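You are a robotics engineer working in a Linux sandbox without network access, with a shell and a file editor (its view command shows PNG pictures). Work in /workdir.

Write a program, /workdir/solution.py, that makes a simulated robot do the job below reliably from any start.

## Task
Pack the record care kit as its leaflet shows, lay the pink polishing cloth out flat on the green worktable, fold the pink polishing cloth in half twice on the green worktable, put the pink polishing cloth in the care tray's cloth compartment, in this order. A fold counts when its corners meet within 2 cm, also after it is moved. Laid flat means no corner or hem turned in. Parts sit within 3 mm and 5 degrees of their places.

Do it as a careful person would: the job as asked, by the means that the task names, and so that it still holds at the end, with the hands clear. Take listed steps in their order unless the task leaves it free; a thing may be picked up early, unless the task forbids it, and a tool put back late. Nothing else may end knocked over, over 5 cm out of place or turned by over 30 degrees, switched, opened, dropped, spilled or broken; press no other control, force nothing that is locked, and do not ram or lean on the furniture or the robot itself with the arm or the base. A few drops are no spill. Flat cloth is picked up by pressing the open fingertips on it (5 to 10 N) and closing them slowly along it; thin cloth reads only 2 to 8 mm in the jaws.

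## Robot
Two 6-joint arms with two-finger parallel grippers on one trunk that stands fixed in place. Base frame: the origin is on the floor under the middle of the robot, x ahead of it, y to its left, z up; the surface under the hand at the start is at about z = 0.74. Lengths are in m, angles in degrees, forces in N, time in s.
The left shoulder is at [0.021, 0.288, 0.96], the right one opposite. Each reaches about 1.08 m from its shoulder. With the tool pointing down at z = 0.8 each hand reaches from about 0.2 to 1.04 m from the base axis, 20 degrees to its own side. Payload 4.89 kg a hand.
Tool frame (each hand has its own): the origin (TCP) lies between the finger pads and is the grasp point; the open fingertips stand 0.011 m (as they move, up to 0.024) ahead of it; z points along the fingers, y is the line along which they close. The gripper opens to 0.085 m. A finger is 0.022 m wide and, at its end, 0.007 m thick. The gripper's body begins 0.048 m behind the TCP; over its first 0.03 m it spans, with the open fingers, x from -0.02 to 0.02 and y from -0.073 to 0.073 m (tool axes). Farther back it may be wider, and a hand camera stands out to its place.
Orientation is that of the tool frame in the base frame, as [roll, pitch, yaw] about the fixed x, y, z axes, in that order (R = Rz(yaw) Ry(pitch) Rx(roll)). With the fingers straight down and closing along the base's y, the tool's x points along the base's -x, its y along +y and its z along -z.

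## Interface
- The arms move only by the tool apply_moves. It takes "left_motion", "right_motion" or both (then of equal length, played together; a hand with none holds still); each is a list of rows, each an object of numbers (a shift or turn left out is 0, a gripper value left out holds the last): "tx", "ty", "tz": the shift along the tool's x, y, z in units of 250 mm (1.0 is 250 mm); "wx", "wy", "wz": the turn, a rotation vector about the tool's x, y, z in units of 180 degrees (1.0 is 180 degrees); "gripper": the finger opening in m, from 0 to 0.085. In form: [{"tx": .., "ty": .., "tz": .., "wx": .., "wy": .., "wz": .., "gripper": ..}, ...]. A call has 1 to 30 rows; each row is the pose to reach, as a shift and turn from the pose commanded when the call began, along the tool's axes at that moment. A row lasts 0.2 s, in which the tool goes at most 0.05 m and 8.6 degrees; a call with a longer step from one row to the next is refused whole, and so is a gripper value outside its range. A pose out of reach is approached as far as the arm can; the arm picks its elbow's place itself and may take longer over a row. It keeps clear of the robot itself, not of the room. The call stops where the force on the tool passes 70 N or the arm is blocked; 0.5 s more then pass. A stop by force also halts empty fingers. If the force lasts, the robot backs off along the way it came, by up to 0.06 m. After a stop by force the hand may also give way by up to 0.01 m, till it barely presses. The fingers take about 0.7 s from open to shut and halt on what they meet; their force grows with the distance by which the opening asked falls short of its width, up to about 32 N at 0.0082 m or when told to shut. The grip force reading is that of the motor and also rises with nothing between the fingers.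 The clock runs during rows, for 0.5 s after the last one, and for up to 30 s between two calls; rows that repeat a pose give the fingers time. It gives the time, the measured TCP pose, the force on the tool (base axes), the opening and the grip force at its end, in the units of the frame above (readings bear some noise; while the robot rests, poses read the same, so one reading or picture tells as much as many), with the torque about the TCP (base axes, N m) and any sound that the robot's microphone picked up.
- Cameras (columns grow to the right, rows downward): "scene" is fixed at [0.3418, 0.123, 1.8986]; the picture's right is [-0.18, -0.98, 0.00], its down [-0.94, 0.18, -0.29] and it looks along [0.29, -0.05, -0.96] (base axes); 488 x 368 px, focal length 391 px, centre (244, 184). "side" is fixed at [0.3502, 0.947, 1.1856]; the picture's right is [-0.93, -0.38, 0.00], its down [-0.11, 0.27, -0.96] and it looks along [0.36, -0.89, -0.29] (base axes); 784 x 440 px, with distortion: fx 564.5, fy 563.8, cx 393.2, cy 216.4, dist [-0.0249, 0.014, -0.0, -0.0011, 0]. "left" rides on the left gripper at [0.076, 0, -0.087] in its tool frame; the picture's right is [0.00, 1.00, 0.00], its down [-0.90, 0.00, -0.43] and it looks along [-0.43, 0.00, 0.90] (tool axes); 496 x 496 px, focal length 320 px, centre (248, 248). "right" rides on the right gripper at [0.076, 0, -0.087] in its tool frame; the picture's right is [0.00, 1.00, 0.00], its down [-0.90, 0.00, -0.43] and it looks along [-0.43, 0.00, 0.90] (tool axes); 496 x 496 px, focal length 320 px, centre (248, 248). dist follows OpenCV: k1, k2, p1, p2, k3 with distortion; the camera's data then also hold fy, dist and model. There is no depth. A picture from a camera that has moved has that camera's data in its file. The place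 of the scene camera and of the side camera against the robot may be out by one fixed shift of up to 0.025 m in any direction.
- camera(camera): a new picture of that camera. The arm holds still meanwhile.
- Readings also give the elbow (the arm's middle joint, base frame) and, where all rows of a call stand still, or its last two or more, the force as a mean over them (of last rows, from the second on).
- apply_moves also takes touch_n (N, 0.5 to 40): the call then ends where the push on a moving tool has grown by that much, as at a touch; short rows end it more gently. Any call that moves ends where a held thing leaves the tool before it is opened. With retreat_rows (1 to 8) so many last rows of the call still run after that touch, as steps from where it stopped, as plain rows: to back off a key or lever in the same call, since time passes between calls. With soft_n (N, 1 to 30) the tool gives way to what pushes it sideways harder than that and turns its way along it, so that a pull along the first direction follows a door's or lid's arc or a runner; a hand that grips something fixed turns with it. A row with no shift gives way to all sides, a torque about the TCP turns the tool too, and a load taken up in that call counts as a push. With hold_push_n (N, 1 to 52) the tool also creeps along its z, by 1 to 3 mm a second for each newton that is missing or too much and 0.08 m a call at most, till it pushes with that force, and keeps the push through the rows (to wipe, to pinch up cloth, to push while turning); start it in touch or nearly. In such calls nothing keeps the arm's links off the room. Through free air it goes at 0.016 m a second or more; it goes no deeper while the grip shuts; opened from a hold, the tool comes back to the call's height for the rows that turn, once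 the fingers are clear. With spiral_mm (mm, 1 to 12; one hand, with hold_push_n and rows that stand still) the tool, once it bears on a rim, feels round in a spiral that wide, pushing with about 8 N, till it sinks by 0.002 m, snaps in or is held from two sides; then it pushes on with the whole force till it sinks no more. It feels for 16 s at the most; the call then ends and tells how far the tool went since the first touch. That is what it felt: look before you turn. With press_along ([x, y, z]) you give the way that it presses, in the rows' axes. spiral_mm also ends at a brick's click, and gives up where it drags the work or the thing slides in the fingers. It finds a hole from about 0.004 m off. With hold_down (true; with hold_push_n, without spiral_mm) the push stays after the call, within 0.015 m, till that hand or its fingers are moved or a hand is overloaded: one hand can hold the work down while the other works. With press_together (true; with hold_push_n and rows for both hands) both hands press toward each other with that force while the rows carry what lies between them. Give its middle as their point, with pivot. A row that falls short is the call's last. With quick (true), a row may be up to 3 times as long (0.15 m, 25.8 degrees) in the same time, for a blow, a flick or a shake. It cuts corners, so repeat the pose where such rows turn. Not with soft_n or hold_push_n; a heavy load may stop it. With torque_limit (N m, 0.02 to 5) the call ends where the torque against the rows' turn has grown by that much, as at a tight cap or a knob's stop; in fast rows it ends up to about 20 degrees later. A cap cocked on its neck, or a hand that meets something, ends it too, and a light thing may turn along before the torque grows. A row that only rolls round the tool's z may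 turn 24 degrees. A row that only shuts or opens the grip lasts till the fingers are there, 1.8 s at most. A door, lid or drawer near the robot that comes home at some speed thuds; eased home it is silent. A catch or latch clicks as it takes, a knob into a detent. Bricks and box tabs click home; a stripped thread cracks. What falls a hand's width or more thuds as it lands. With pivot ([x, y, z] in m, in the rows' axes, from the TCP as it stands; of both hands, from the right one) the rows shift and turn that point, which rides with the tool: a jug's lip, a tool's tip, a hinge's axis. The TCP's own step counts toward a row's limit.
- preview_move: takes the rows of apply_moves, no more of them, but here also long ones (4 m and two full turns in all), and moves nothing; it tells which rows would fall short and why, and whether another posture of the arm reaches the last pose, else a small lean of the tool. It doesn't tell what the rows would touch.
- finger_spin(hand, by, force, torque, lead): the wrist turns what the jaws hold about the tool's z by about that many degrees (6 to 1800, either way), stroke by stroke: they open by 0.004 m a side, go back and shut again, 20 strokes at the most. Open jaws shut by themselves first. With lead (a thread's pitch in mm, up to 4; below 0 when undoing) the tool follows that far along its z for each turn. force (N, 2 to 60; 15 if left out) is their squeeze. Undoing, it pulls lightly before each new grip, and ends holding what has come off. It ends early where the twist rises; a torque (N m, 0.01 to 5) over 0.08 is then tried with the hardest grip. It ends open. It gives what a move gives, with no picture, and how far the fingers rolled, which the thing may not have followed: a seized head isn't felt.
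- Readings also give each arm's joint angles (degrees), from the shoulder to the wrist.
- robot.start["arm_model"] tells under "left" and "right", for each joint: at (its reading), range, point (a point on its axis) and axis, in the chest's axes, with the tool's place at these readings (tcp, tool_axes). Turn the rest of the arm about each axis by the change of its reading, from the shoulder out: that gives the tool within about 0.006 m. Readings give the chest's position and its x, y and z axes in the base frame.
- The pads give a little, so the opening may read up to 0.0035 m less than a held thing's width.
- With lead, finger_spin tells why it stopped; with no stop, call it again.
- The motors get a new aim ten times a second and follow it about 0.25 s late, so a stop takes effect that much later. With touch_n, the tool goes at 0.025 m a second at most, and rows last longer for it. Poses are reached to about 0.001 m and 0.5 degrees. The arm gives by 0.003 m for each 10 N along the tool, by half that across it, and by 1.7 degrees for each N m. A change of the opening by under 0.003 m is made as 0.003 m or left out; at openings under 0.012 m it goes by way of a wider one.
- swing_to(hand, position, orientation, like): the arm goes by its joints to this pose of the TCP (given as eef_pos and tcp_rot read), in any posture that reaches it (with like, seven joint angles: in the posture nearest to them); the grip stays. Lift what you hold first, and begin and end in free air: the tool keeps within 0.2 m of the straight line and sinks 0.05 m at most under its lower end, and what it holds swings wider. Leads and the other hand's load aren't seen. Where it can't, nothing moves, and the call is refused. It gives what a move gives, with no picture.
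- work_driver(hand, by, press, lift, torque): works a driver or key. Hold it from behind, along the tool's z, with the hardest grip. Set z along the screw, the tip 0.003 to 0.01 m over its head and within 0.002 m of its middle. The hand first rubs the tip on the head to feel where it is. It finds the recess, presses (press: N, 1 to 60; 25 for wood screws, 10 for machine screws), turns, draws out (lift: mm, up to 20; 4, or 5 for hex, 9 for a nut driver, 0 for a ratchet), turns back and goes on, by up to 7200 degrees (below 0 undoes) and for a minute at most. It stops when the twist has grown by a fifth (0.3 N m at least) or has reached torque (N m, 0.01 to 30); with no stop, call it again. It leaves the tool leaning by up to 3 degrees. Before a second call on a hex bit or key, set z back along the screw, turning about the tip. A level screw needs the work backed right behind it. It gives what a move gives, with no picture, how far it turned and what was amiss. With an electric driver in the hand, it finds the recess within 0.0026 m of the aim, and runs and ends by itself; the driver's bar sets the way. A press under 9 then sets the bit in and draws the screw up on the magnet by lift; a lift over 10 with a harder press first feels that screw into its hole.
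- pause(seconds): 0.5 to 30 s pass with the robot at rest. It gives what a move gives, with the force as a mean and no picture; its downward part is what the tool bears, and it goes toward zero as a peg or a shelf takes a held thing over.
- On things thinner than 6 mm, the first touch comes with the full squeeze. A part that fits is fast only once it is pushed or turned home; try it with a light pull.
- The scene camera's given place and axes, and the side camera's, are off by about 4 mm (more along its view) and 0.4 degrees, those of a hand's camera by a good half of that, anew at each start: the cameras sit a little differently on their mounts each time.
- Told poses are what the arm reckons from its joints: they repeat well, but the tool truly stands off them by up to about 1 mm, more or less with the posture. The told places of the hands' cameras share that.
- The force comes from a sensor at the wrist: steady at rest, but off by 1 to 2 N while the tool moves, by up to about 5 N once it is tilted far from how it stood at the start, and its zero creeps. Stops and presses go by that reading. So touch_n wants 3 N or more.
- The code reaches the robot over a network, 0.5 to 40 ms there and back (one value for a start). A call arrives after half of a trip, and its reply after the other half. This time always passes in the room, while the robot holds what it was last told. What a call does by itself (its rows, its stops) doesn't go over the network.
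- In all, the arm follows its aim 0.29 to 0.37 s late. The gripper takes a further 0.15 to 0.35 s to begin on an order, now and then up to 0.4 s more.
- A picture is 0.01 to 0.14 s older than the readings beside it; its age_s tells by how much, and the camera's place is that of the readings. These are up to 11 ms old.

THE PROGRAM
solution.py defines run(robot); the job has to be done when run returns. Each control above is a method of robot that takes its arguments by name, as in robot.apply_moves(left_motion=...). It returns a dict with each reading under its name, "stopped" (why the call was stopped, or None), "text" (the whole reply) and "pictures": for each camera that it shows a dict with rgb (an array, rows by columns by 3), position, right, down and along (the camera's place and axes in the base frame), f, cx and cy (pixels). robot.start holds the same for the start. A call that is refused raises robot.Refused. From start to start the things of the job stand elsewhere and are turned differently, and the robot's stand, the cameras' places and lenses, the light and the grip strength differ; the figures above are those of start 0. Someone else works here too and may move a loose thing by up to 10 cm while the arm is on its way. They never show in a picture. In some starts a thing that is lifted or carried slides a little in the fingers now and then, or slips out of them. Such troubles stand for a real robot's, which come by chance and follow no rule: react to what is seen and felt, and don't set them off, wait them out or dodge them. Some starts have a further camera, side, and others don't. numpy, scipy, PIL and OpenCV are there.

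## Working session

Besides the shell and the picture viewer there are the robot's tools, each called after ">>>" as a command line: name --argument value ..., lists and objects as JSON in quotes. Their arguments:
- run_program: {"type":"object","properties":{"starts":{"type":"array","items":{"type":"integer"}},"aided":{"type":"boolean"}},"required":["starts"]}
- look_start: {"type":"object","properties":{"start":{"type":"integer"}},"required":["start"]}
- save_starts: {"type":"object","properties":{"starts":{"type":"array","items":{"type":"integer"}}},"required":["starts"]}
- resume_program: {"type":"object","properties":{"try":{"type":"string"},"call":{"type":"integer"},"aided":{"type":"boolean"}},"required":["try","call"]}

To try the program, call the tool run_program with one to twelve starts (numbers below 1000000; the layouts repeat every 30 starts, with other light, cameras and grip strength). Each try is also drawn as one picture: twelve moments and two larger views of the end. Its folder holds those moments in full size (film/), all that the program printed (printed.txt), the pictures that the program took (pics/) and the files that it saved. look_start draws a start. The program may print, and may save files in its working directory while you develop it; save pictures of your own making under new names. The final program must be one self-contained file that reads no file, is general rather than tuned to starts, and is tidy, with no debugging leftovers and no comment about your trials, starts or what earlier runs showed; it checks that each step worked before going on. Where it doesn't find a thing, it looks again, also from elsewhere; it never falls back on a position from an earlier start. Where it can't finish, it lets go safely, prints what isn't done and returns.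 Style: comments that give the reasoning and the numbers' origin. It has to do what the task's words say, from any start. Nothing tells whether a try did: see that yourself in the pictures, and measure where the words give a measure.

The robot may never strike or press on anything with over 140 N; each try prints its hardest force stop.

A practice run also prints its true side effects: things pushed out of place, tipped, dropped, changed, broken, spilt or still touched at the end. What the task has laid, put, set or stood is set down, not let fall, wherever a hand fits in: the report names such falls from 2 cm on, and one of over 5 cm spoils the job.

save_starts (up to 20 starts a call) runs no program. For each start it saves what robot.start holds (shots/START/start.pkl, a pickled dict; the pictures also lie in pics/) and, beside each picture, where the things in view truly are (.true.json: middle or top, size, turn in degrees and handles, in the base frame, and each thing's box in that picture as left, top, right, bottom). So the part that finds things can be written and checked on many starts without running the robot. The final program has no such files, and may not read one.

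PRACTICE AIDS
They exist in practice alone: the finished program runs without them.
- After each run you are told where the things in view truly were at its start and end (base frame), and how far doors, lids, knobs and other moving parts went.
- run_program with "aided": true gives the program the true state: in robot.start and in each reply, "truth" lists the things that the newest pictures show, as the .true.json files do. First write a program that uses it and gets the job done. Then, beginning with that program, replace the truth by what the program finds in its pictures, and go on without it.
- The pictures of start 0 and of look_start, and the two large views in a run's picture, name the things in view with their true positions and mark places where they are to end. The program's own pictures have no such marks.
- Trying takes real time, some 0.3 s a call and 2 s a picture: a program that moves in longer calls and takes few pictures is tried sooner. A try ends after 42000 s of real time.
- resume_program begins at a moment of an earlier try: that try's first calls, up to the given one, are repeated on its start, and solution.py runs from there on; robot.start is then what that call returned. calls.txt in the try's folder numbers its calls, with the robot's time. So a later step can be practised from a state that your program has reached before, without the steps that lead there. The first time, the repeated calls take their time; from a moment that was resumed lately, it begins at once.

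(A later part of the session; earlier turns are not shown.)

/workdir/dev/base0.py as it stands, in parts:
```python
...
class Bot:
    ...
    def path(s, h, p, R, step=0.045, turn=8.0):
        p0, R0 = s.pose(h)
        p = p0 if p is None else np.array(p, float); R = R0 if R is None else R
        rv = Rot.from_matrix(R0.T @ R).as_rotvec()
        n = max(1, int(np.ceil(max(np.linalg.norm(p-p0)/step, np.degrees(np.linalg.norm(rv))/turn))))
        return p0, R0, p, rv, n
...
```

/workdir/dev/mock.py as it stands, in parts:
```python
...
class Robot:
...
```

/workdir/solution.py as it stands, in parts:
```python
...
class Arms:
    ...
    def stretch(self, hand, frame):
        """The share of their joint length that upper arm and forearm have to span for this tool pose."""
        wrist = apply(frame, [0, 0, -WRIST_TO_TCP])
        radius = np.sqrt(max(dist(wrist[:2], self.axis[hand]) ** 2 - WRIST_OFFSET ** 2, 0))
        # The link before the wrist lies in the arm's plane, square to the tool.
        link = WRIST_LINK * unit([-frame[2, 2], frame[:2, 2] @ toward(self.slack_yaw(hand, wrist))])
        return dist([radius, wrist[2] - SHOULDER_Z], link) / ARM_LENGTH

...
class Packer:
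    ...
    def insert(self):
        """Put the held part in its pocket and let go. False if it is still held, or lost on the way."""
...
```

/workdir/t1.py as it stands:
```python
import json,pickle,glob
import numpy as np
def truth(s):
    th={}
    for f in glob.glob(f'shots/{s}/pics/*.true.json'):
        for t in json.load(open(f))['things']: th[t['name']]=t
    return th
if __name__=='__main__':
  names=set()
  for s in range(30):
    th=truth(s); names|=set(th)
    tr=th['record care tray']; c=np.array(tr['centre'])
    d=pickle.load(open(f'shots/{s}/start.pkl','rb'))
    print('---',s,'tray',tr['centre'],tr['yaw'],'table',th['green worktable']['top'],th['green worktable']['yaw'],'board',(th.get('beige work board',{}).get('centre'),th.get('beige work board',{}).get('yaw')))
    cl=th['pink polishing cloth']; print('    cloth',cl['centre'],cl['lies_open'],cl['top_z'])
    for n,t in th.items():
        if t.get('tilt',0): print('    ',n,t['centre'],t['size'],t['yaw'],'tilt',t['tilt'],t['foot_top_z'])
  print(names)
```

```bash
cd /workdir; cat src/60_outline.py src/64_flatten.py; cat dev/f2.sh
```

```text
# ------------------------------------------------------------------------------------------------
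# Seeing the cloth
# ------------------------------------------------------------------------------------------------

CLOTH_SIDE = 0.255

# A pointed place of the outline: where its flanks meet, its bisector (pointing off the cloth), its angle,
# the chance that it is one of the cloth's four own corners, and how far round the outline it lies.
Corner = collections.namedtuple("Corner", "tip out angle chance run")


def left_of(vector):
    return np.stack([-vector[..., 1], vector[..., 0]], -1)


def pink_in(view):
    red, green, blue = np.moveaxis(view.smooth + 10, -1, 0)
    return (red > 1.3 * green) & (blue > 0.95 * green) & (red > 1.15 * blue) & (view.clear > 0)


class Outline:
    """The outline of the pink cloth in a view, as points 1 mm apart, anticlockwise on a level plane.

    The cloth is plain, and neither hems nor layers show on it, so all is read from this outline.
    """

    def __init__(self, view, pixels, z):
        self.view, self.z = view, z
        points = view.on_plane(pixels, z)[:, :2]
        self.area = cv2.contourArea(points.astype(np.float32), oriented=True)
        order = slice(None, None, 1 if self.area > 0 else -1)
        points, self.area = points[order], abs(self.area)
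        real = view.sample(cv2.erode(view.clear, np.ones((7, 7)), borderValue=0), pixels[order]) > 0.99
        points = ndimage.gaussian_filter1d(points, 1.0, axis=0, mode="wrap")
        run = np.concatenate([[0], np.cumsum(dist(points[1:], points[:-1]))])
        marks = np.arange(0, run[-1], 0.001)
        self.points = np.column_stack([np.interp(marks, run, values) for values in points.T])
        self.real = np.interp(marks, run, real) > 0.99      # false along the fingers and the picture's border
        self.middle = (self.points.min(0) + self.points.max(0)) / 2

    @classmethod
    def find(cls, view, z=TABLE_Z + 0.002):
        """The largest pink patch in the view, or None. The kit's red and purple parts are far smaller."""
        pink = ndimage.binary_opening(ndimage.binary_fill_holes(pink_in(view)), iterations=1)
        borders, _ = cv2.findContours(pink.astype(np.uint8), cv2.RETR_EXTERNAL, cv2.CHAIN_APPROX_NONE)
        outlines = [cls(view, border[:, 0].astype(float), z) for border in borders if len(border) > 100]
        return max((outline for outline in outlines if outline.area > 0.003), key=lambda o: o.area, default=None)

    def flank(self, index, way):
        """The 30 mm that leave that point: their middle, their direction, and two signs of a fold there.

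        A hem lies flat. A fold is round, so its rim has another sheen than the rest and shades the table.
        """
        points = self.points.take(index + way * np.arange(5, 30), 0, mode="wrap")
        middle = points.mean(0)
        direction = np.linalg.svd(points - middle, full_matrices=False)[2][0]
        direction *= np.sign(direction @ (points[-1] - points[0]))

        def colour(first, last):
            strip = points[3:, None] + way * left_of(direction) * np.arange(first, last + 1)[:, None] / 1000
            pixels = self.view.project(np.insert(strip, 2, self.z, axis=2))
            return np.log(self.view.sample(self.view.smooth, pixels) + 10).mean(1)

        sheen = abs(np.median((colour(3, 5) - colour(10, 16)) @ [1, -1, 0]))
        return middle, direction, sheen, np.median((colour(-22, -14) - colour(-6, -3)).mean(1))

    def corners(self):
        """The pointed places of the outline."""
        back, ahead = (unit(np.roll(self.points, shift, 0) - self.points) for shift in (18, -18))
        bend = np.degrees(np.arctan2((left_of(-back) * ahead).sum(1), (-back * ahead).sum(1)))
        seen = ndimage.minimum_filter1d(self.real, 41, mode="wrap")
        found = []
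        for index in np.flatnonzero((bend == ndimage.maximum_filter1d(bend, 31, mode="wrap")) & (bend > 35) & seen):
            (p, q), (a, b), sheens, shades = zip(self.flank(index, -1), self.flank(index, 1))
            angle, out = angle_between(a, b), -unit(a + b)
            near = self.points.take(index + np.arange(-10, 11), 0, mode="wrap")
            tip = near[(near @ out).argmax()]
            if 30 < angle < 150:
                crossing = p + a * ((q - p) @ left_of(b)) / (a @ left_of(b))
                tip = crossing if dist(crossing, tip) < 0.005 else tip
            # Where a fold ends in a hem the angle is 90 degrees or more, so the sharper, the likelier a corner.
            # The weights are a logistic fit to some 700 labelled points.
            odds = np.exp(1.65 - 0.037 * max(angle, 60) - 0.79 * np.log(max(sheens) + 0.01) - 4.7 * max(max(shades), 0))
            found.append(Corner(tip, out, angle, odds / (1 + odds), index / 1000))
        return found

    def between(self, a, b):
        """The shorter way along the outline from one corner to another."""
        return abs(wrap(a.run - b.run, len(self.points) / 1000))

    def quad(self):
        """The four outermost points, anticlockwise, for a cloth that lies as a rectangle."""
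        box = cv2.boxPoints(cv2.minAreaRect((1000 * self.points).astype(np.float32)))
        outward = toward(bearing(box[1] - box[0]) + 45 + 90 * np.arange(4)).T
        tips = self.points[(self.points @ outward.T).argmax(0)]
        return tips + 0.0015 * outward       # blur rounds off that much

    def tip(self, out):
        """That one of these four which points that way."""
        return self.quad()[(self.quad() @ out).argmax()]

    def axis(self, near):
        """The direction of that pair of its sides which runs nearest to the given one."""
        sides = np.roll(self.quad(), -1, 0) - self.quad()
        ways = unit([sides[0] - sides[2], sides[1] - sides[3], sides[2] - sides[0], sides[3] - sides[1]])
        return ways[(ways @ near).argmax()]

    def edge(self, out):
        """The middle of the side that faces that way: its outermost point within a finger's width.

        A rolled corner or a ripple shortens the side at one end, so the middle is taken from the nearest
        chord behind it that has the cloth's full length.
        """
        outward, along = self.points @ out, self.points @ left_of(out)
        chords = {depth: along[abs(outward.max() - outward - depth) < 0.003] for depth in np.arange(0.02, 0.11, 0.01)}
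        depth = min((depth for depth in chords if len(chords[depth])),
                    key=lambda depth: abs(np.ptp(chords[depth]) - CLOTH_SIDE) + 0.03 * depth)
        middle = (chords[depth].min() + chords[depth].max()) / 2
        return middle * left_of(out) + out * outward[abs(along - middle) < 0.011].max()

    def prong(self, near):
        """What sticks out farthest across a heap's length, on the side that is nearer to that point."""
        middle = self.points.mean(0)
        across = np.linalg.svd(self.points - middle, full_matrices=False)[2][1]
        across *= np.sign(across @ (near - middle))
        tip = self.points[(self.points @ across).argmax()]
        return min(self.corners() + [None], key=lambda corner: dist(corner.tip, tip) if corner else 0.02) \
            or Corner(tip, across, 180, 0.0, 0.0)

    def spans(self):
        """Its extent along its two axes, the smaller first."""
        return np.sort([np.ptp(self.points @ self.axis(way)) for way in np.eye(2)])

    def sides(self):
        return dist(self.quad(), np.roll(self.quad(), -1, 0))


# ------------------------------------------------------------------------------------------------
# Laying the cloth flat
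# ------------------------------------------------------------------------------------------------

# A corner pinch's distance behind the tip, and its opening. Astride the corner, the fingers stand on the
# table and buckle up all that lies between them. On top of it, they gather the upper layer alone.
ASTRIDE, ON_TOP = (0.013, 0.060), (0.028, 0.046)
HANG_Z = TABLE_Z + 0.34             # from here the cloth hangs free, whichever points are held
HEM_APART = CLOTH_SIDE - 0.022       # the fingertips' distance with a hem just straight between them
# The hands' heights and ways as they lay the spread cloth down, one pair a row. They start briskly, so that the
# lower corners swing back before they land and aren't run over; they end slowly, so that the cloth isn't thrown.
SWEEP = ((0.225, 0.085), (0.175, 0.165), (0.125, 0.215), (0.100, 0.242), (0.075, 0.266), (0.050, 0.287),
         (0.025, 0.304), (0.006, 0.317), (0.006, 0.330))
FLATTEN_ROUNDS = 36

# For each hand its pinches and its final yaw, and the way in which the hands move as they lay the cloth down.
Spread = collections.namedtuple("Spread", "pinches yaws way")


def lies_flat(cloth, share=0.955):
    """Whether the outline has that share of the cloth's area, its sides' length and four square corners.

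    Ripples take up to 5 % off the area, a hem turned in by a finger's width 8 %. A corner turned in
    leaves two blunt ones, and hems that are rolled toward a corner make it pointed.
    """
    square = [corner.tip for corner in cloth.corners() if 60 < corner.angle < 110]
    return (cloth.area > share * CLOTH_SIDE ** 2 and cloth.sides().min() > (share - 0.005) * CLOTH_SIDE
            and all(any(dist(tip, point) < 0.008 for tip in square) for point in cloth.quad()))


class Flattener(ClothHands):
    """Opens the cloth by hanging it from two corners and dragging it down onto the table."""

    def __init__(self, bench):
        super().__init__(bench)
        self.tried = []             # places where the hands have just been; other corners go before these
        self.untouched = True       # whether the cloth still lies as it was found
        self.stuck = False          # whether the last spreading opened the cloth no further

    @property
    def landing(self):
        """Where a corner is drawn to: the spot's corner nearest to the right arm."""
        return self.spot - [0.10, 0.09]

    def worth(self, corner):
        return corner.chance * 0.4 ** sum(dist(corner.tip, point) < 0.04 for point in self.tried)

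    def facing(self, corner):
        return unit(self.landing - corner.tip) @ corner.out

    def pairs(self, cloth, corners):
        """Pairs of corners with their worth as the two ends of a hem, best first."""
        rated = []
        for a, b in itertools.combinations(corners, 2):
            apart = dist(a.tip, b.tip) / CLOTH_SIDE
            # A hem in sight is no longer than the cloth's side; hung by a diagonal, the cloth stays doubled.
            fit = 0.04 if apart > 1.06 else apart ** 1.5 * (1.0 if cloth.between(a, b) < 1.07 * CLOTH_SIDE else 0.15)
            if apart > 0.35:
                rated.append((self.worth(a) * self.worth(b) * fit, a, b))
        return sorted(rated, key=lambda entry: -entry[0])

    def pinches_for(self, hand, corner, yaw):
        ways = (ON_TOP, ASTRIDE) if self.stuck and corner.angle > 75 else (ASTRIDE, ON_TOP)
        fingers = [corner.tip - 0.016 * corner.out + side * left_of(corner.out) for side in (-0.035, 0.035)]
        return self.pinches(hand, yaw, [(corner.tip - depth * corner.out, opening) for depth, opening in ways],
                            ground=max(map(self.ground_at, fingers)))

    def hanging(self, way, apart, yaws, z):
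        """Both hands' poses over the end of the spot from which the cloth is laid that way."""
        middle = self.spot + 0.015 * AHEAD - way * (CLOTH_SIDE / 2 + 0.055)
        return {hand: self.reaching(hand, level(middle + SIDES[hand] * apart / 2, z), yaws[hand]) for hand in HANDS}

    def plan_spread(self, cloth, **corners):
        """How to spread the cloth by these two corners, or None if the arms can't take them."""
        across = corners["left"].tip - corners["right"].tip
        apart, heading = np.linalg.norm(across), bearing(across)
        # The wrists meet unless the right hand is well beside the left arm, or far behind the left hand.
        beside = heading - bearing(corners["left"].tip - self.arms.axis["left"])
        if heading > 120 or apart < np.interp(beside, (25, 40, 65), (0.235, 0.20, 0.14), left=1):
            return None
        # The cloth stays on the side of the hem where it lies now, so that its corners aren't turned over.
        way = AHEAD * np.sign((cloth.points.mean(0) - corners["right"].tip) @ left_of(across))
        pinches, yaws = {}, {}
        for hand, side in SIDES.items():
            corner = corners[hand]
            turn = 90 - heading + wrap(bearing(way + side) - bearing(corner.out) - 90 + heading)
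            for yaw in self.yaws_for(hand, corner.tip, bearing(-corner.out), self.spot + CLOTH_SIDE / 2 * side, turn):
                camera_between = toward(yaw) @ unit(across) * side[1] > 0.3
                if not pinches.get(hand) and (apart > 0.21 or not camera_between):
                    pinches[hand], yaws[hand] = self.pinches_for(hand, corner, yaw), yaw + turn
            if not pinches.get(hand) or self.ground_at(corner.tip) > TABLE_Z:
                return None
        return Spread(pinches, yaws, way)

    def spread(self, pinches, yaws, way):
        """Lift two corners, draw them apart till the cloth is taut, and lay it down; tell whether that went well."""
        def apart():
            return dist(*map(self.tip, HANDS))

        taut_z, laid = TABLE_Z + CLOTH_SIDE + 0.03, False
        if not self.take(**pinches):
            self.tried += [pinches[hand][0].frame[:2, 3] for hand in HANDS if not self.holds(hand)]
        elif self.lift(HANDS, 0.12) and self.arms.move(**self.hanging(way, apart() - 0.01, yaws, HANG_Z)):
            taut = not self.arms.move(step=0.005, options={"touch_n": 3}, **self.hanging(way, HEM_APART, yaws, HANG_Z))
            laid = (self.holds(*HANDS) and self.arms.move(**self.hanging(way, apart() - 0.005 * taut, yaws, taut_z))
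                    and self.drape(HANDS, way, SWEEP, step=0.13, turn=20.0, settle=1, options={"quick": True}))
        if laid:
            self.unpinch(HANDS, 0.050)
            self.place, self.tried = self.spot, [self.tip(hand)[:2] for hand in HANDS]
        # If one hand has lost its corner on the way, the other lays the cloth out alone.
        holding = [hand for hand in HANDS if self.holds(hand)]
        if len(holding) == 1 and self.tip(holding[0])[2] > TABLE_Z + 0.05:
            self.let_go(OTHER[holding[0]])
            self.arms.move(**{OTHER[holding[0]]: at_height(self.arms.aim[OTHER[holding[0]]], SAFE_Z + 0.1)})
            self.aside(OTHER[holding[0]])
            self.draw(holding[0], self.yaw(holding[0]), hang=True)
        else:
            self.let_go(*HANDS)
        return laid

    def slack_way(self, cloth):
        """The direction, toward the spot, of that middle line which ripples have shortened more."""
        way = min(map(cloth.axis, (AHEAD, LEFT)), key=lambda out: (cloth.edge(out) - cloth.edge(-out)) @ out)
        return way if way @ (self.spot - cloth.middle) > 0 else -way

    def smooth(self, cloth, way, length=0.035):
        """Drag the cloth on under the open fingertips, by the middle of the hem that faces that way.

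        A hem sags between the hands that hold its ends, and that leaves a ridge behind it.
        """
        out = cloth.axis(way)
        hem = cloth.edge(out) - 0.005 * out
        for hand in sorted(HANDS, key=lambda hand: abs(dist(hem, self.arms.axis[hand]) - 0.65)):
            ends = self.pinches(hand, wrap(bearing(out), 180), [(hem, WIDE_OPEN), (hem + length * out, WIDE_OPEN)])
            if ends and self.approach(**{hand: ends[0]}) and self.set_down(**{hand: ends[0]}):
                self.press([hand], LIGHT_PRESS)
                self.arms.move(step=0.007, options={"sprung": True},
                               **{hand: shifted(self.arms.aim[hand], level(length * out))})
                self.lift([hand], 0.03)
                return

    def draw(self, hand, yaw, hang):
        """Bring the held corner to the landing with the rest trailing behind, low or after hanging it free."""
        start = self.spot + [0.12, 0.11 if hand == "left" else -0.02] if hang else self.tip(hand)[:2]
        way = unit(self.landing - start)
        path = [shifted(self.arms.aim[hand], 0.06 * UP), self.reaching(hand, level(start, HANG_Z), yaw)] if hang else []
        path += [self.reaching(hand, level(self.landing - back * way, TABLE_Z + z), yaw)
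                 for back, z in ((0.03, 0.02), (0.0, 0.006))]
        if self.arms.move(step=0.035, **{hand: path}):
            self.place, self.tried = self.landing - 0.13 * way, [self.landing]
        else:
            self.tried.append(start)
        self.let_go(hand)

    def pull(self, corner):
        """Draw one corner to where the right hand has room for it; tell whether a hand could get at it.

        Dragged outward over the table, the cloth unrolls. A corner that faces elsewhere would be dragged
        over the heap, so then the cloth is hung up and laid down afresh.
        """
        away = self.landing - corner.tip
        hang = np.linalg.norm(away) < 0.08 or self.facing(corner) < -0.45 or self.ground_at(corner.tip) > TABLE_Z
        turn = wrap(bearing(-AHEAD - LEFT if hang else away) - bearing(corner.out))
        for hand in HANDS:
            for yaw in self.yaws_for(hand, corner.tip, bearing(-corner.out), self.landing, turn):
                pinches = self.pinches_for(hand, corner, yaw)
                if not pinches:
                    continue
                if self.take(**{hand: pinches}):
                    self.draw(hand, yaw + turn, hang)
                else:
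                    self.tried.append(corner.tip)
                    self.let_go(hand)
                return True
        return False

    def choose_spread(self, cloth, pulled):
        """The plan for the best pair of corners that the arms can take. After a pull any fair pair will do."""
        pairs = self.pairs(cloth, cloth.corners())
        plans = (self.plan_spread(cloth, left=left, right=right) for worth, a, b in pairs
                 if worth >= (0.15 if pulled else 0.4) * pairs[0][0] for left, right in ((a, b), (b, a)))
        return next(filter(None, plans), None)

    def pull_best(self, cloth):
        """Pull the most promising corner that a hand can get at, or else the middle of a side.

        A cloth that was let fall lies in pleats along the heap's length; drawn across them, it opens most.
        """
        corners = sorted(cloth.corners(), key=lambda corner: -self.worth(corner) * (1.3 + self.facing(corner)))
        if self.untouched:
            corners, self.untouched = [cloth.prong(self.landing)] + corners, False
        blunt = [Corner(cloth.edge(out), out, 180, 0.0, 0.0) for out in (-AHEAD, LEFT, -LEFT, AHEAD)]
        if not any(map(self.pull, corners + blunt)):
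            raise GiveUp("no hand gets at the cloth")

    def lay_flat(self):
        """Work at the cloth till it lies flat, and return its outline."""
        share, misses, last, laid_toward = 0.0, 0, None, None
        for round_number in range(FLATTEN_ROUNDS):
            cloth = self.see()
            # Much handling leaves creases that don't lie down again, so a little more is allowed for them.
            if lies_flat(cloth, np.interp(round_number, (5, 14), (0.955, 0.93))):
                return cloth
            before, share = share, cloth.area / CLOTH_SIDE ** 2
            self.stuck = not self.stuck and share < 1.1 * before < 0.7
            # Hands and fingers need 25 mm of bare table round a corner, so an open cloth is kept off the board.
            crowding = self.spot[1] - CLOTH_SIDE / 2 - cloth.points[:, 1].min()
            if last == "spread" and share > 0.82 or last == "pull" and share > 0.88:
                self.smooth(cloth, laid_toward if last == "spread" else self.slack_way(cloth))
                last = "smooth"
                continue
            if last != "shift" and share > 0.6 and 0.012 < crowding < 0.07:
                self.smooth(cloth, LEFT, crowding + 0.015)
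                last = "shift"
                continue
            # A heap hides its hems, so it is drawn out first; so is a cloth that twice wouldn't be spread.
            pulled = last in ("pull", "shift")
            plan = self.choose_spread(cloth, pulled) if misses < 2 and (pulled or share > 0.45) else None
            if plan is None:
                self.pull_best(cloth)
                misses, last = 0, "pull"
            elif self.spread(*plan):
                misses, last, laid_toward = 0, "spread", plan.way
            else:
                misses, last = misses + 1, "miss"
        raise GiveUp("the cloth could not be laid flat")


#!/bin/bash
# f2.sh PREFIX: the story of fold 2 and stow
for r in /workdir/runs/$1*; do awk -v r=${r##*/} '/^VAR/{v=$0} /^> fold_twice/&&!f{f=1; print r, v; print "   strip", substr(last,11)} /^CLOTH see/{last=$0} f&&/^CLOTH (taken|hanging|lifted|letgo|see|before|laid)/{print "   ", substr($0,7,130)} f&&/PINCH|GAPS|^> stow|^< put_away/{print "   ", $0} f&&/OUT/{print "   ", substr($0,1,66)} /GIVEUP|CRASH/{print r, $0} /^> lay_flat/&&f{exit}' $r/log.txt; done | sed 's/ open [0-9.]*//; s/ lean[0-9]*//g'
```

```bash
cd /workdir; cat src/50_bench.py | sed -n 1,70p; grep -n "def hand_points" -A25 src/*.py; cat dev/mock.py | head -60
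```

```text
# ------------------------------------------------------------------------------------------------
# What is known of the bench
# ------------------------------------------------------------------------------------------------

SAFE_Z = 0.89                       # the TCP's height at which shut fingers pass over the tall bottle
PARKED = {"left": tool([0.40, 0.60, 1.05]), "right": tool([0.42, -0.45, 1.05])}
TRAY_MET = 0.35                     # a true fit meets about 0.7 of the tray's borders, a false one under 0.2


def overlook(point, height, yaw=0.0, lean=12.0):
    """A tool pose whose camera is that high over the table and has the point clear of the fingers."""
    frame = tool(np.zeros(3), yaw, lean * toward(yaw))
    eye = np.array([*(np.asarray(point)[:2] - 0.03 * height * toward(yaw)), TABLE_Z + height])
    return shifted(frame, eye - apply(frame, CAMERA_IN_TOOL[:3, 3]))


@functools.lru_cache(maxsize=None)
def hand_points(opening):
    """Points over the gripper, its camera and the wrist, for clearance checks; the first 60 are on a fingertip."""
    weights = np.array([np.prod(np.where(list(itertools.product((0, 1), repeat=3)), mix, 1 - np.array(mix)), 1)
                        for mix in itertools.product((0, 0.33, 0.67, 1), (0, 0.25, 0.5, 0.75, 1), (0, 0.5, 1))])
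    camera = [(x, y, z) for z in (-0.072, -0.125) for x in (0.04, 0.10) for y in (-0.028, 0.028)]
    wrist = [(x, y, z) for z in (-0.16, -0.30) for x in (-0.06, 0.06) for y in (-0.06, 0.06)]
    return np.vstack([weights @ block for block in [*hand_blocks(opening), np.array(camera), np.array(wrist)]])


class Bench:
    """The tray and the parts as last seen, and the cameras that see them."""

    def __init__(self, robot):
        self.robot = robot
        self.arms = Arms(robot)
        self.mount = {hand: np.eye(4) for hand in HANDS}
        self.tray = None
        self.loose = {}             # part -> frame
        self.packed = []
        self.wide_views = []

    def look(self, hand):
        picture = self.robot.camera(camera=hand)["pictures"][hand]
        return View(picture, self.mount[hand], self.arms.gap(hand))

    def view_from(self, hand, frame):
        """Go there over the top of everything, and take a picture."""
        here = self.arms.aim[hand]
        way = [at_height(here, SAFE_Z)] if here[2, 3] < SAFE_Z - 0.005 else []
        self.arms.travel(**{hand: way + [frame]})
        return self.look(hand)

    def places(self):
        return {**self.loose, **{part: self.tray @ part.pocket for part in self.packed}}

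    def clearance(self, points, but=None):
        """The least distance of these points from the parts and the tray."""
        local = apply(inverse(self.tray), points)
        foam, cloth = (outside(size, local - [x, 0, 0]) for x, size in (FOAM_BAY, CLOTH_BAY))
        walls = np.maximum(outside(TRAY_SIZE, local), -np.minimum(foam, cloth))
        least = min(block_distance(across, local[:, 2] - top).min()
                    for across, top in ((walls, TRAY_TOP), (foam, FOAM_TOP), (cloth, POCKET_FLOOR)))
        for part, frame in self.places().items():
            near = points[dist(points, part.middle(frame)) < np.hypot(part.radius, part.height / 2) + 0.03]
            if part is not but and len(near):
                least = min(least, part.distance(apply(inverse(frame), near)).min())
        return least

    def without_parts(self, view, extra=()):
        """A copy of the view in which the known parts block the sight."""
        other = copy.copy(view)
        other.clear = view.clear.copy()
        for part, frame in [*self.places().items(), *extra]:
src/50_bench.py:18:def hand_points(opening):
src/50_bench.py-19-    """Points over the gripper, its camera and the wrist, for clearance checks; the first 60 are on a fingertip."""
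src/50_bench.py-20-    weights = np.array([np.prod(np.where(list(itertools.product((0, 1), repeat=3)), mix, 1 - np.array(mix)), 1)
src/50_bench.py-21-                        for mix in itertools.product((0, 0.33, 0.67, 1), (0, 0.25, 0.5, 0.75, 1), (0, 0.5, 1))])
src/50_bench.py-22-    camera = [(x, y, z) for z in (-0.072, -0.125) for x in (0.04, 0.10) for y in (-0.028, 0.028)]
src/50_bench.py-23-    wrist = [(x, y, z) for z in (-0.16, -0.30) for x in (-0.06, 0.06) for y in (-0.06, 0.06)]
src/50_bench.py-24-    return np.vstack([weights @ block for block in [*hand_blocks(opening), np.array(camera), np.array(wrist)]])
src/50_bench.py-25-
src/50_bench.py-26-
src/50_bench.py-27-class Bench:
src/50_bench.py-28-    """The tray and the parts as last seen, and the cameras that see them."""
src/50_bench.py-29-
src/50_bench.py-30-    def __init__(self, robot):
src/50_bench.py-31-        self.robot = robot
src/50_bench.py-32-        self.arms = Arms(robot)
src/50_bench.py-33-        self.mount = {hand: np.eye(4) for hand in HANDS}
src/50_bench.py-34-        self.tray = None
src/50_bench.py-35-        self.loose = {}             # part -> frame
src/50_bench.py-36-        self.packed = []
src/50_bench.py-37-        self.wide_views = []
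src/50_bench.py-38-
src/50_bench.py-39-    def look(self, hand):
src/50_bench.py-40-        picture = self.robot.camera(camera=hand)["pictures"][hand]
src/50_bench.py-41-        return View(picture, self.mount[hand], self.arms.gap(hand))
src/50_bench.py-42-
src/50_bench.py-43-    def view_from(self, hand, frame):
"""Kinematic stand-in for dry runs: python dev/mock.py [start]"""
import sys,os,pickle,runpy,numpy as np
from scipy.spatial.transform import Rotation as Rot
sys.path.insert(0,'/workdir'); os.chdir('/workdir')
from t1 import truth
class Refused(Exception): pass
class Robot:
    Refused=Refused
    def __init__(s,n):
        s.start=pickle.load(open(f'/workdir/shots/{n}/start.pkl','rb')); s.truth=list(truth(n).values()); s.start['truth']=s.truth
        s.p={h:np.array(s.start[h+'_eef_pos']) for h in('left','right')}
        s.R={h:Rot.from_euler('xyz',s.start[h+'_tcp_rot'],degrees=True).as_matrix() for h in s.p}; s.g={h:.085 for h in s.p}; s.t=0
    def reply(s):
        r=dict(stopped=None,text='',time=round(s.t,1))
        for h in s.p:
            r[h+'_eef_pos']=s.p[h].round(4).tolist(); r[h+'_tcp_rot']=Rot.from_matrix(s.R[h]).as_euler('xyz',degrees=True).round(1).tolist()
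            r[h+'_ft_force']=[0,0,0.]; r[h+'_torque']=[0,0,0.]; r[h+'_finger_gap']=max(s.g[h],0.0016); r[h+'_grip_force']=0
        return r
    def apply_moves(s,left_motion=None,right_motion=None,quick=False,**kw):
        if left_motion and right_motion: assert len(left_motion)==len(right_motion)
        for h,rows in(('left',left_motion),('right',right_motion)):
            if not rows: continue
            assert len(rows)<=30
            p0,R0=np.zeros(3),Rot.identity()
            for r in rows:
                p=np.array([r.get(k,0) for k in('tx','ty','tz')])*.25; R=Rot.from_rotvec(np.array([r.get(k,0) for k in('wx','wy','wz')])*np.pi)
                m=3 if quick else 1
                assert np.linalg.norm(p-p0)<=.05*m+1e-9,('step',np.linalg.norm(p-p0)); assert np.degrees((R0.inv()*R).magnitude())<=8.6*m,('turn',np.degrees((R0.inv()*R).magnitude()))
                p0,R0=p,R; s.g[h]=r.get('gripper',s.g[h]); assert 0<=s.g[h]<=.085
            s.p[h]=s.p[h]+s.R[h]@p0; s.R[h]=s.R[h]@R0.as_matrix()
        s.t+=.5+.2*len(left_motion or right_motion)
        return s.reply()
    def preview_move(s,**kw): return dict(text='',stopped=None)
    def pause(s,seconds): s.t+=seconds; return s.reply()
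    def camera(s,camera):
        p=dict(s.start['pictures'][camera])
        if camera in s.p:
            R=s.R[camera]; p.update(position=s.p[camera]+R@[.076,0,-.087],right=R[:,1],down=R@[-.903,0,-.43],along=R@[-.43,0,.903])
        return dict(pictures={camera:p},truth=s.truth,stopped=None,text='')
if __name__=='__main__':
    r=Robot(int(sys.argv[1]) if len(sys.argv)>1 else 0); os.makedirs('/tmp/mock',exist_ok=True); os.chdir('/tmp/mock')
    runpy.run_path('/workdir/solution.py')['run'](r); print('mock ok, sim time',round(r.t))
```

```bash
cd /workdir; python dev/mock2.py 7; tail -30 /tmp/mock/log.txt
```

```text
7 sim time 177 max stretch 0.975
min stretch 0.51 least hand distance 0.261
 [118] apply 2  real 0/1 t 153.9  ('r', [0.5153, 0.3124, 0.767], [-180.0, -0.0, 149.6], [0, 0, 0.0], 0.0016) 
  PINCH r 515,312 g76 lean0 -> 1.6;
< take  -> True
 [119] apply 30  real 0/1 t 160.4  ('r', [0.7622, -0.0627, 0.9689], [-180.0, -0.0, 135.0], [0, 0, 0.0], 0.0016) 
 [120] pic v022 side stow:
CLOTH hanging 802,539,1 857,484,1 927,426,1 761,377,1 open 0.28 top 50 d 78 91 173 167 x 169 144
  GRIP r:3/485 765 [-0.7071  0.7071]
 [121] apply 13  real 0/1 t 163.5  ('r', [0.6277, 0.0716, 0.787], [-180.0, -0.0, 135.0], [0, 0, 0.0], 0.0016) 
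< drape (right),[-0.707  0.707],((0.165,0),(0.1493,0.03382),(0.1336,0.06408),(0.1179,0.09078),(0.1022,0.1139),(0.0865,0.1335)) -> True
 [122] apply 7 {'hold_push_n': 4.0} real 0/1 t 165.4  ('r', [0.6276, 0.0716, 0.7846], [-180.0, -0.0, 135.0], [0, 0, 0.0], 0.045) 
 [123] pic v023 scene stow:
CLOTH letgo 802,539,1 857,484,1 927,426,1 761,377,1 open 0.28 top 50 d 78 91 173 167 x 169 144
 [124] apply 1  real 0/1 t 166.1  ('r', [0.6276, 0.0716, 0.7846], [-180.0, -0.0, 135.0], [0, 0, 0.0], 0.045) 
 [125] apply 3  real 0/1 t 167.2  ('r', [0.6277, 0.0716, 0.8346], [-180.0, -0.0, 135.0], [0, 0, 0.0], 0.045) 
 [126] apply 5  real 0/1 t 168.7  ('r', [0.6381, 0.0609, 0.843], [-180.0, -0.0, 135.0], [0, 0, 0.0], 0.0016) 
 [127] apply 5  real 0/1 t 170.2  ('r', [0.6381, 0.0609, 0.788], [-180.0, -0.0, 135.0], [0, 0, 0.0], 0.0016) 
 [128] apply 8 {'hold_push_n': 7.0} real 0/1 t 172.3  ('r', [0.6381, 0.0609, 0.788], [-180.0, -0.0, 135.0], [0, 0, 0.0], 0.0016) 
 [129] apply 3  real 0/1 t 173.4  ('r', [0.6381, 0.0609, 0.838], [-180.0, -0.0, 135.0], [0, 0, 0.0], 0.0016) 
< stow  -> None
 [130] apply 2  real 0/1 t 174.3  ('r', [0.6382, 0.0609, 0.89], [-180.0, -0.0, 135.0], [0, 0, 0.0], 0.0016) 
 [131] apply 4 {'quick': True} real 0/1 t 175.6  ('r', [0.7243, 0.022, 0.939], [-180.0, -12.0, -180.0], [0, 0, 0.0], 0.085) 
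 [132] pic v024 right put_away:
CLOTH see 802,539,1 857,484,1 927,426,1 761,377,1 open 0.28 top 50 d 78 91 173 167 x 169 144
  OUT sides [129. 129. 129. 129.] span [129. 129.] area 0.252  True 613,-42:0.88- 613,86:0.88- 741,86:0.88- 741,-42:0.88-
 [133] apply 3 {'quick': True} real 0/1 t 176.7  ('r', [0.7226, -0.1, 0.9991], [-180.0, -12.0, -180.0], [0, 0, 0.0], 0.085) 
 [134] pic v025 right put_away:
< put_away  -> True
DONE
 [135] pic v026 scene 
CLOTH end 802,539,1 857,484,1 927,426,1 761,377,1 open 0.28 top 50 d 78 91 173 167 x 169 144
```

```bash
cd /workdir; grep -n -B3 -A8 "^> fold_twice" /tmp/mock/log.txt | head -60; grep SPOT /tmp/mock/log.txt; grep -h SPOT runs/05[4-6]*/log.txt | sort | uniq | awk '{print $2,$3,$4,$5,$6,$7,$8}' | sort -k4 | head -50
```

```text
155- [104] pic v017 right 
156-CLOTH see 802,539,1 857,484,1 927,426,1 761,377,1 open 0.28 top 50 d 78 91 173 167 x 169 144
157-  OUT sides [129. 255. 129. 257.] span [129. 257.] area 0.505  True 682,373:0.88- 715,249:0.87- 435,307:0.87- 468,183:0.87-
158:> fold_twice 
159- [105] pic v018 scene fold_twice:
160-CLOTH letgo 802,539,1 857,484,1 927,426,1 761,377,1 open 0.28 top 50 d 78 91 173 167 x 169 144
161-HD 0.261
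162- [106] apply 1  real 0/1 t 141.0  ('l', [0.4199, 0.6199, 1.0201], [-180.0, -0.0, -180.0], [0, 0, 0.0], 0.022) ('r', [0.5561, 0.2364, 0.979], [-180.0, -12.0, 65.0], [0, 0, 0.0], 0.085) 
163-HD 0.263
164- [107] apply 3  real 0/1 t 142.1  ('l', [0.4199, 0.6199, 1.0701], [-180.0, -0.0, -180.0], [0, 0, 0.0], 0.022) ('r', [0.5518, 0.227, 1.0279], [-180.0, -12.0, 65.0], [0, 0, 0.0], 0.085) 
165-< fold_twice  -> None
166- [108] pic v019 side 
SPOT [0.58 0.3 ] 0.9299999999999999 [0.72, -0.08, 0.74]
[0.58 0.3 ] 0.9749999999999999 [0.72, -0.08, 0.74]
[0.58 0.2 ] 0.99 [0.72, -0.18, 0.74]
[0.62 0.2 ] 1.03 [0.77, -0.18, 0.74]
[0.58 0.145] 0.94 [0.67, -0.23, 0.74] 
[0.58 0.145] 0.9449999999999998 [0.67, -0.23, 0.74] 
[0.58 0.15] 0.94 [0.67, -0.23, 0.74] 
[0.58 0.15] 0.9449999999999998 [0.67, -0.23, 0.74] 
[0.58 0.15] 0.95 [0.67, -0.23, 0.74] 
[0.58 0.295] 0.9749999999999999 [0.72, -0.08, 0.74] 
[0.58 0.245] 0.9749999999999999 [0.72, -0.13, 0.74] 
[0.58 0.245] 0.98 [0.72, -0.13, 0.74] 
[0.58 0.255] 0.97 [0.72, -0.13, 0.74] 
[0.58 0.25] 0.97 [0.72, -0.13, 0.74] 
[0.58 0.25] 0.9749999999999999 [0.72, -0.13, 0.74] 
[0.58 0.195] 0.99 [0.72, -0.18, 0.74] 
[0.58 0.205] 0.9849999999999999 [0.72, -0.18, 0.74] 
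[0.62 0.245] 1.03 [0.77, -0.13, 0.74] 
[0.62 0.25] 1.03 [0.77, -0.13, 0.74] 
[0.625 0.255] 1.03 [0.77, -0.13, 0.74] 
```

```bash
cd /workdir; cat > /tmp/t.py <<'E'
import sys,runpy,numpy as np
sys.path.insert(0,'/workdir/dev'); from mock import *
r=Robot(7); G=runpy.run_path('/workdir/solution.py'); G=G['run'].__globals__
A=G['Arms'](r); print(A.axis)
for p in ((0.715,0.249),(0.70,0.24),(0.68,0.24),(0.66,0.23)):
  for yaw in (150,-30,60):
    print(p,yaw,[round(A.stretch('right',G['pinch_at'](np.array(p),yaw,0.076,l*G['toward'](yaw),0.74).frame),3) for l in (0,8,-8,16,-16,24,-24)])
E
python /tmp/t.py; python - <<'E'
import sys; sys.path.insert(0,'/workdir')
from t1 import truth
import collections
print(collections.Counter(tuple(round(x,2) for x in truth(n)['green worktable']['top'][:2]) for n in range(30)))
print([(n,tuple(round(x,2) for x in truth(n)['green worktable']['top'][:2])) for n in range(30)])
E
```

```text
{'left': array([0.06, 0.42]), 'right': array([ 0.06, -0.42])}
(0.715, 0.249) 150 [np.float64(1.013), np.float64(1.003), np.float64(1.025), np.float64(0.994), np.float64(1.039), np.float64(0.988), np.float64(1.054)]
(0.715, 0.249) -30 [np.float64(1.013), np.float64(1.025), np.float64(1.003), np.float64(1.039), np.float64(0.994), np.float64(1.054), np.float64(0.988)]
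(0.715, 0.249) 60 [np.float64(1.013), np.float64(1.057), np.float64(0.971), np.float64(1.103), np.float64(0.932), np.float64(1.148), np.float64(0.897)]
(0.7, 0.24) 150 [np.float64(0.992), np.float64(0.982), np.float64(1.004), np.float64(0.974), np.float64(1.018), np.float64(0.968), np.float64(1.033)]
(0.7, 0.24) -30 [np.float64(0.992), np.float64(1.004), np.float64(0.982), np.float64(1.018), np.float64(0.974), np.float64(1.033), np.float64(0.968)]
(0.7, 0.24) 60 [np.float64(0.992), np.float64(1.036), np.float64(0.95), np.float64(1.082), np.float64(0.911), np.float64(1.128), np.float64(0.876)]
(0.68, 0.24) 150 [np.float64(0.975), np.float64(0.966), np.float64(0.986), np.float64(0.958), np.float64(0.999), np.float64(0.953), np.float64(1.014)]
(0.68, 0.24) -30 [np.float64(0.975), np.float64(0.986), np.float64(0.966), np.float64(0.999), np.float64(0.958), np.float64(1.014), np.float64(0.953)]
(0.68, 0.24) 60 [np.float64(0.975), np.float64(1.02), np.float64(0.932), np.float64(1.065), np.float64(0.893), np.float64(1.111), np.float64(0.858)]
(0.66, 0.23) 150 [np.float64(0.949), np.float64(0.94), np.float64(0.96), np.float64(0.933), np.float64(0.973), np.float64(0.928), np.float64(0.987)]
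(0.66, 0.23) -30 [np.float64(0.949), np.float64(0.96), np.float64(0.94), np.float64(0.973), np.float64(0.933), np.float64(0.987), np.float64(0.928)]
(0.66, 0.23) 60 [np.float64(0.949), np.float64(0.994), np.float64(0.906), np.float64(1.04), np.float64(0.867), np.float64(1.086), np.float64(0.832)]
Counter({(0.67, -0.23): 4, (0.62, -0.18): 3, (0.62, -0.23): 3, (0.67, -0.18): 3, (0.72, -0.18): 2, (0.72, -0.13): 2, (0.77, -0.18): 2, (0.62, -0.28): 2, (0.77, -0.13): 1, (0.62, -0.08): 1, (0.62, -0.13): 1, (0.57, -0.18): 1, (0.72, -0.08): 1, (0.57, -0.13): 1, (0.57, -0.23): 1, (0.67, -0.08): 1, (0.67, -0.13): 1})
[(0, (0.72, -0.18)), (1, (0.72, -0.18)), (2, (0.77, -0.13)), (3, (0.72, -0.13)), (4, (0.62, -0.08)), (5, (0.62, -0.13)), (6, (0.57, -0.18)), (7, (0.72, -0.08)), (8, (0.62, -0.18)), (9, (0.62, -0.23)), (10, (0.67, -0.23)), (11, (0.62, -0.23)), (12, (0.57, -0.13)), (13, (0.67, -0.23)), (14, (0.62, -0.18)), (15, (0.67, -0.23)), (16, (0.77, -0.18)), (17, (0.57, -0.23)), (18, (0.62, -0.18)), (19, (0.67, -0.08)), (20, (0.77, -0.18)), (21, (0.72, -0.13)), (22, (0.67, -0.18)), (23, (0.62, -0.28)), (24, (0.67, -0.23)), (25, (0.67, -0.18)), (26, (0.62, -0.23)), (27, (0.67, -0.18)), (28, (0.67, -0.13)), (29, (0.62, -0.28))]
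```

```bash
cd /workdir; for r in runs/056_*; do echo -n "${r##*/} "; awk '/real [0-9]+\/[0-9]+ t/{match($0,/real [0-9]+\/[0-9]+ t [0-9.]+/); s=substr($0,RSTART+5,RLENGTH-5); sub(/^[0-9]+\//,"",s); sub(/ t /,"@",s)} /^SPOT/{printf "survey %s | ", s} /^> fold_once/&&!a{a=1; printf "flat %s | ", s} /^> fold_twice/&&!b{b=1; printf "f1 %s | ", s} /^> stow/&&!c{c=1; printf "f2 %s | ", s} END{print "end", s}' $r/log.txt; done; cat dev/trace.py | head -70
```

```text
056_start122 survey 257@66.0 | flat 1075@173.0 | f1 1404@206.7 | f2 1780@242.4 | end 2147@280.4
056_start127 survey 233@63.6 | flat 942@169.7 | f1 1265@202.8 | f2 1641@238.9 | end 2098@282.9
056_start151 survey 252@63.0 | flat 819@129.6 | f1 1144@162.6 | f2 1493@194.5 | end 1937@231.5
056_start152 survey 255@64.2 | flat 786@143.1 | f1 1086@176.3 | f2 1422@208.3 | end 1871@248.6
056_start157 survey 248@64.2 | flat 883@165.6 | f1 1198@198.5 | f2 1555@231.3 | end 1927@269.7
056_start181 end 336@87.6
056_start231 survey 350@88.0 | flat 1042@178.2 | f1 1376@213.2 | f2 1836@252.8 | end 2239@290.6
056_start261 survey 360@95.5 | flat 837@162.6 | f1 1185@197.0 | f2 1795@235.7 | end 2158@273.3
056_start493 survey 263@64.3 | flat 555@112.9 | f1 861@146.3 | f2 1566@203.5 | end 2052@246.8
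056_start523 survey 262@65.3 | flat 579@115.3 | f1 904@148.7 | f2 1521@196.9 | end 1977@238.5
056_start553 survey 253@64.3 | flat 544@109.8 | f1 844@142.4 | end 1615@198.7
056_start583 survey 246@66.3 | flat 555@115.1 | f1 866@149.9 | end 1564@202.9

def _short(x):
    if isinstance(x, Part): return x.name
    if isinstance(x, np.ndarray): return ('T%s/%.0f' % (x[:3, 3].round(4), angle_between(x[:3, 2], UP))) if x.shape == (4, 4) else str(x.round(3)) if x.size < 9 else 'arr'
    if isinstance(x, (tuple, list)): return '(' + ','.join(map(_short, x[:6])) + ')'
    if isinstance(x, dict): return '{' + ','.join(_short(k) for k in x) + '}'
    if isinstance(x, (float, np.floating)): return '%.4g' % x
    if isinstance(x, (bool, np.bool_, int, str, type(None), np.integer)): return str(x)
    return '.'
SPY = []
def trace(owner, *names, enter=False):
    for name in names:
        def wrap_(f, name=name):
            def g(*a, **k):
                args = ','.join(s for s in map(_short, a) if s != '.')
                if enter:
                    log('>', name, args)
                    if SPY: old, SPY[0].tag = SPY[0].tag, name + ':' + args[:24]
                r = f(*a, **k)
                if enter and SPY: SPY[0].tag = old
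                log('<', name, args[:40] if enter else args[:120], '->', _short(r)); return r
            return g
        if owner is None: globals()[name] = wrap_(globals()[name])
        else: setattr(owner, name, wrap_(getattr(owner, name)))
TN = dict(zip([p.name for p in KIT], ['green bubble level', 'walnut record brush', 'purple stylus gel pot', 'black stylus scale', 'silver record weight', 'red stylus box', 'yellow stylus brush', 'orange cleaner bottle', 'blue cleaner bottle', 'brass spindle adapter']))
def report_parts():
    t = TRUTH.get('record care tray')
    if not t: return
    T = pose([*t['centre'][:2], 0], spin(UP, t['yaw'])); bad = []
    for p in KIT:
        q = TRUTH.get(TN[p.name])
        if q and (dist(p.middle(T @ p.pocket), q['centre']) > 0.003 or q['tilt'] > 4): bad.append((p.name, q['centre'], q['tilt']))
    log('RESULT parts not seated:', bad)
```

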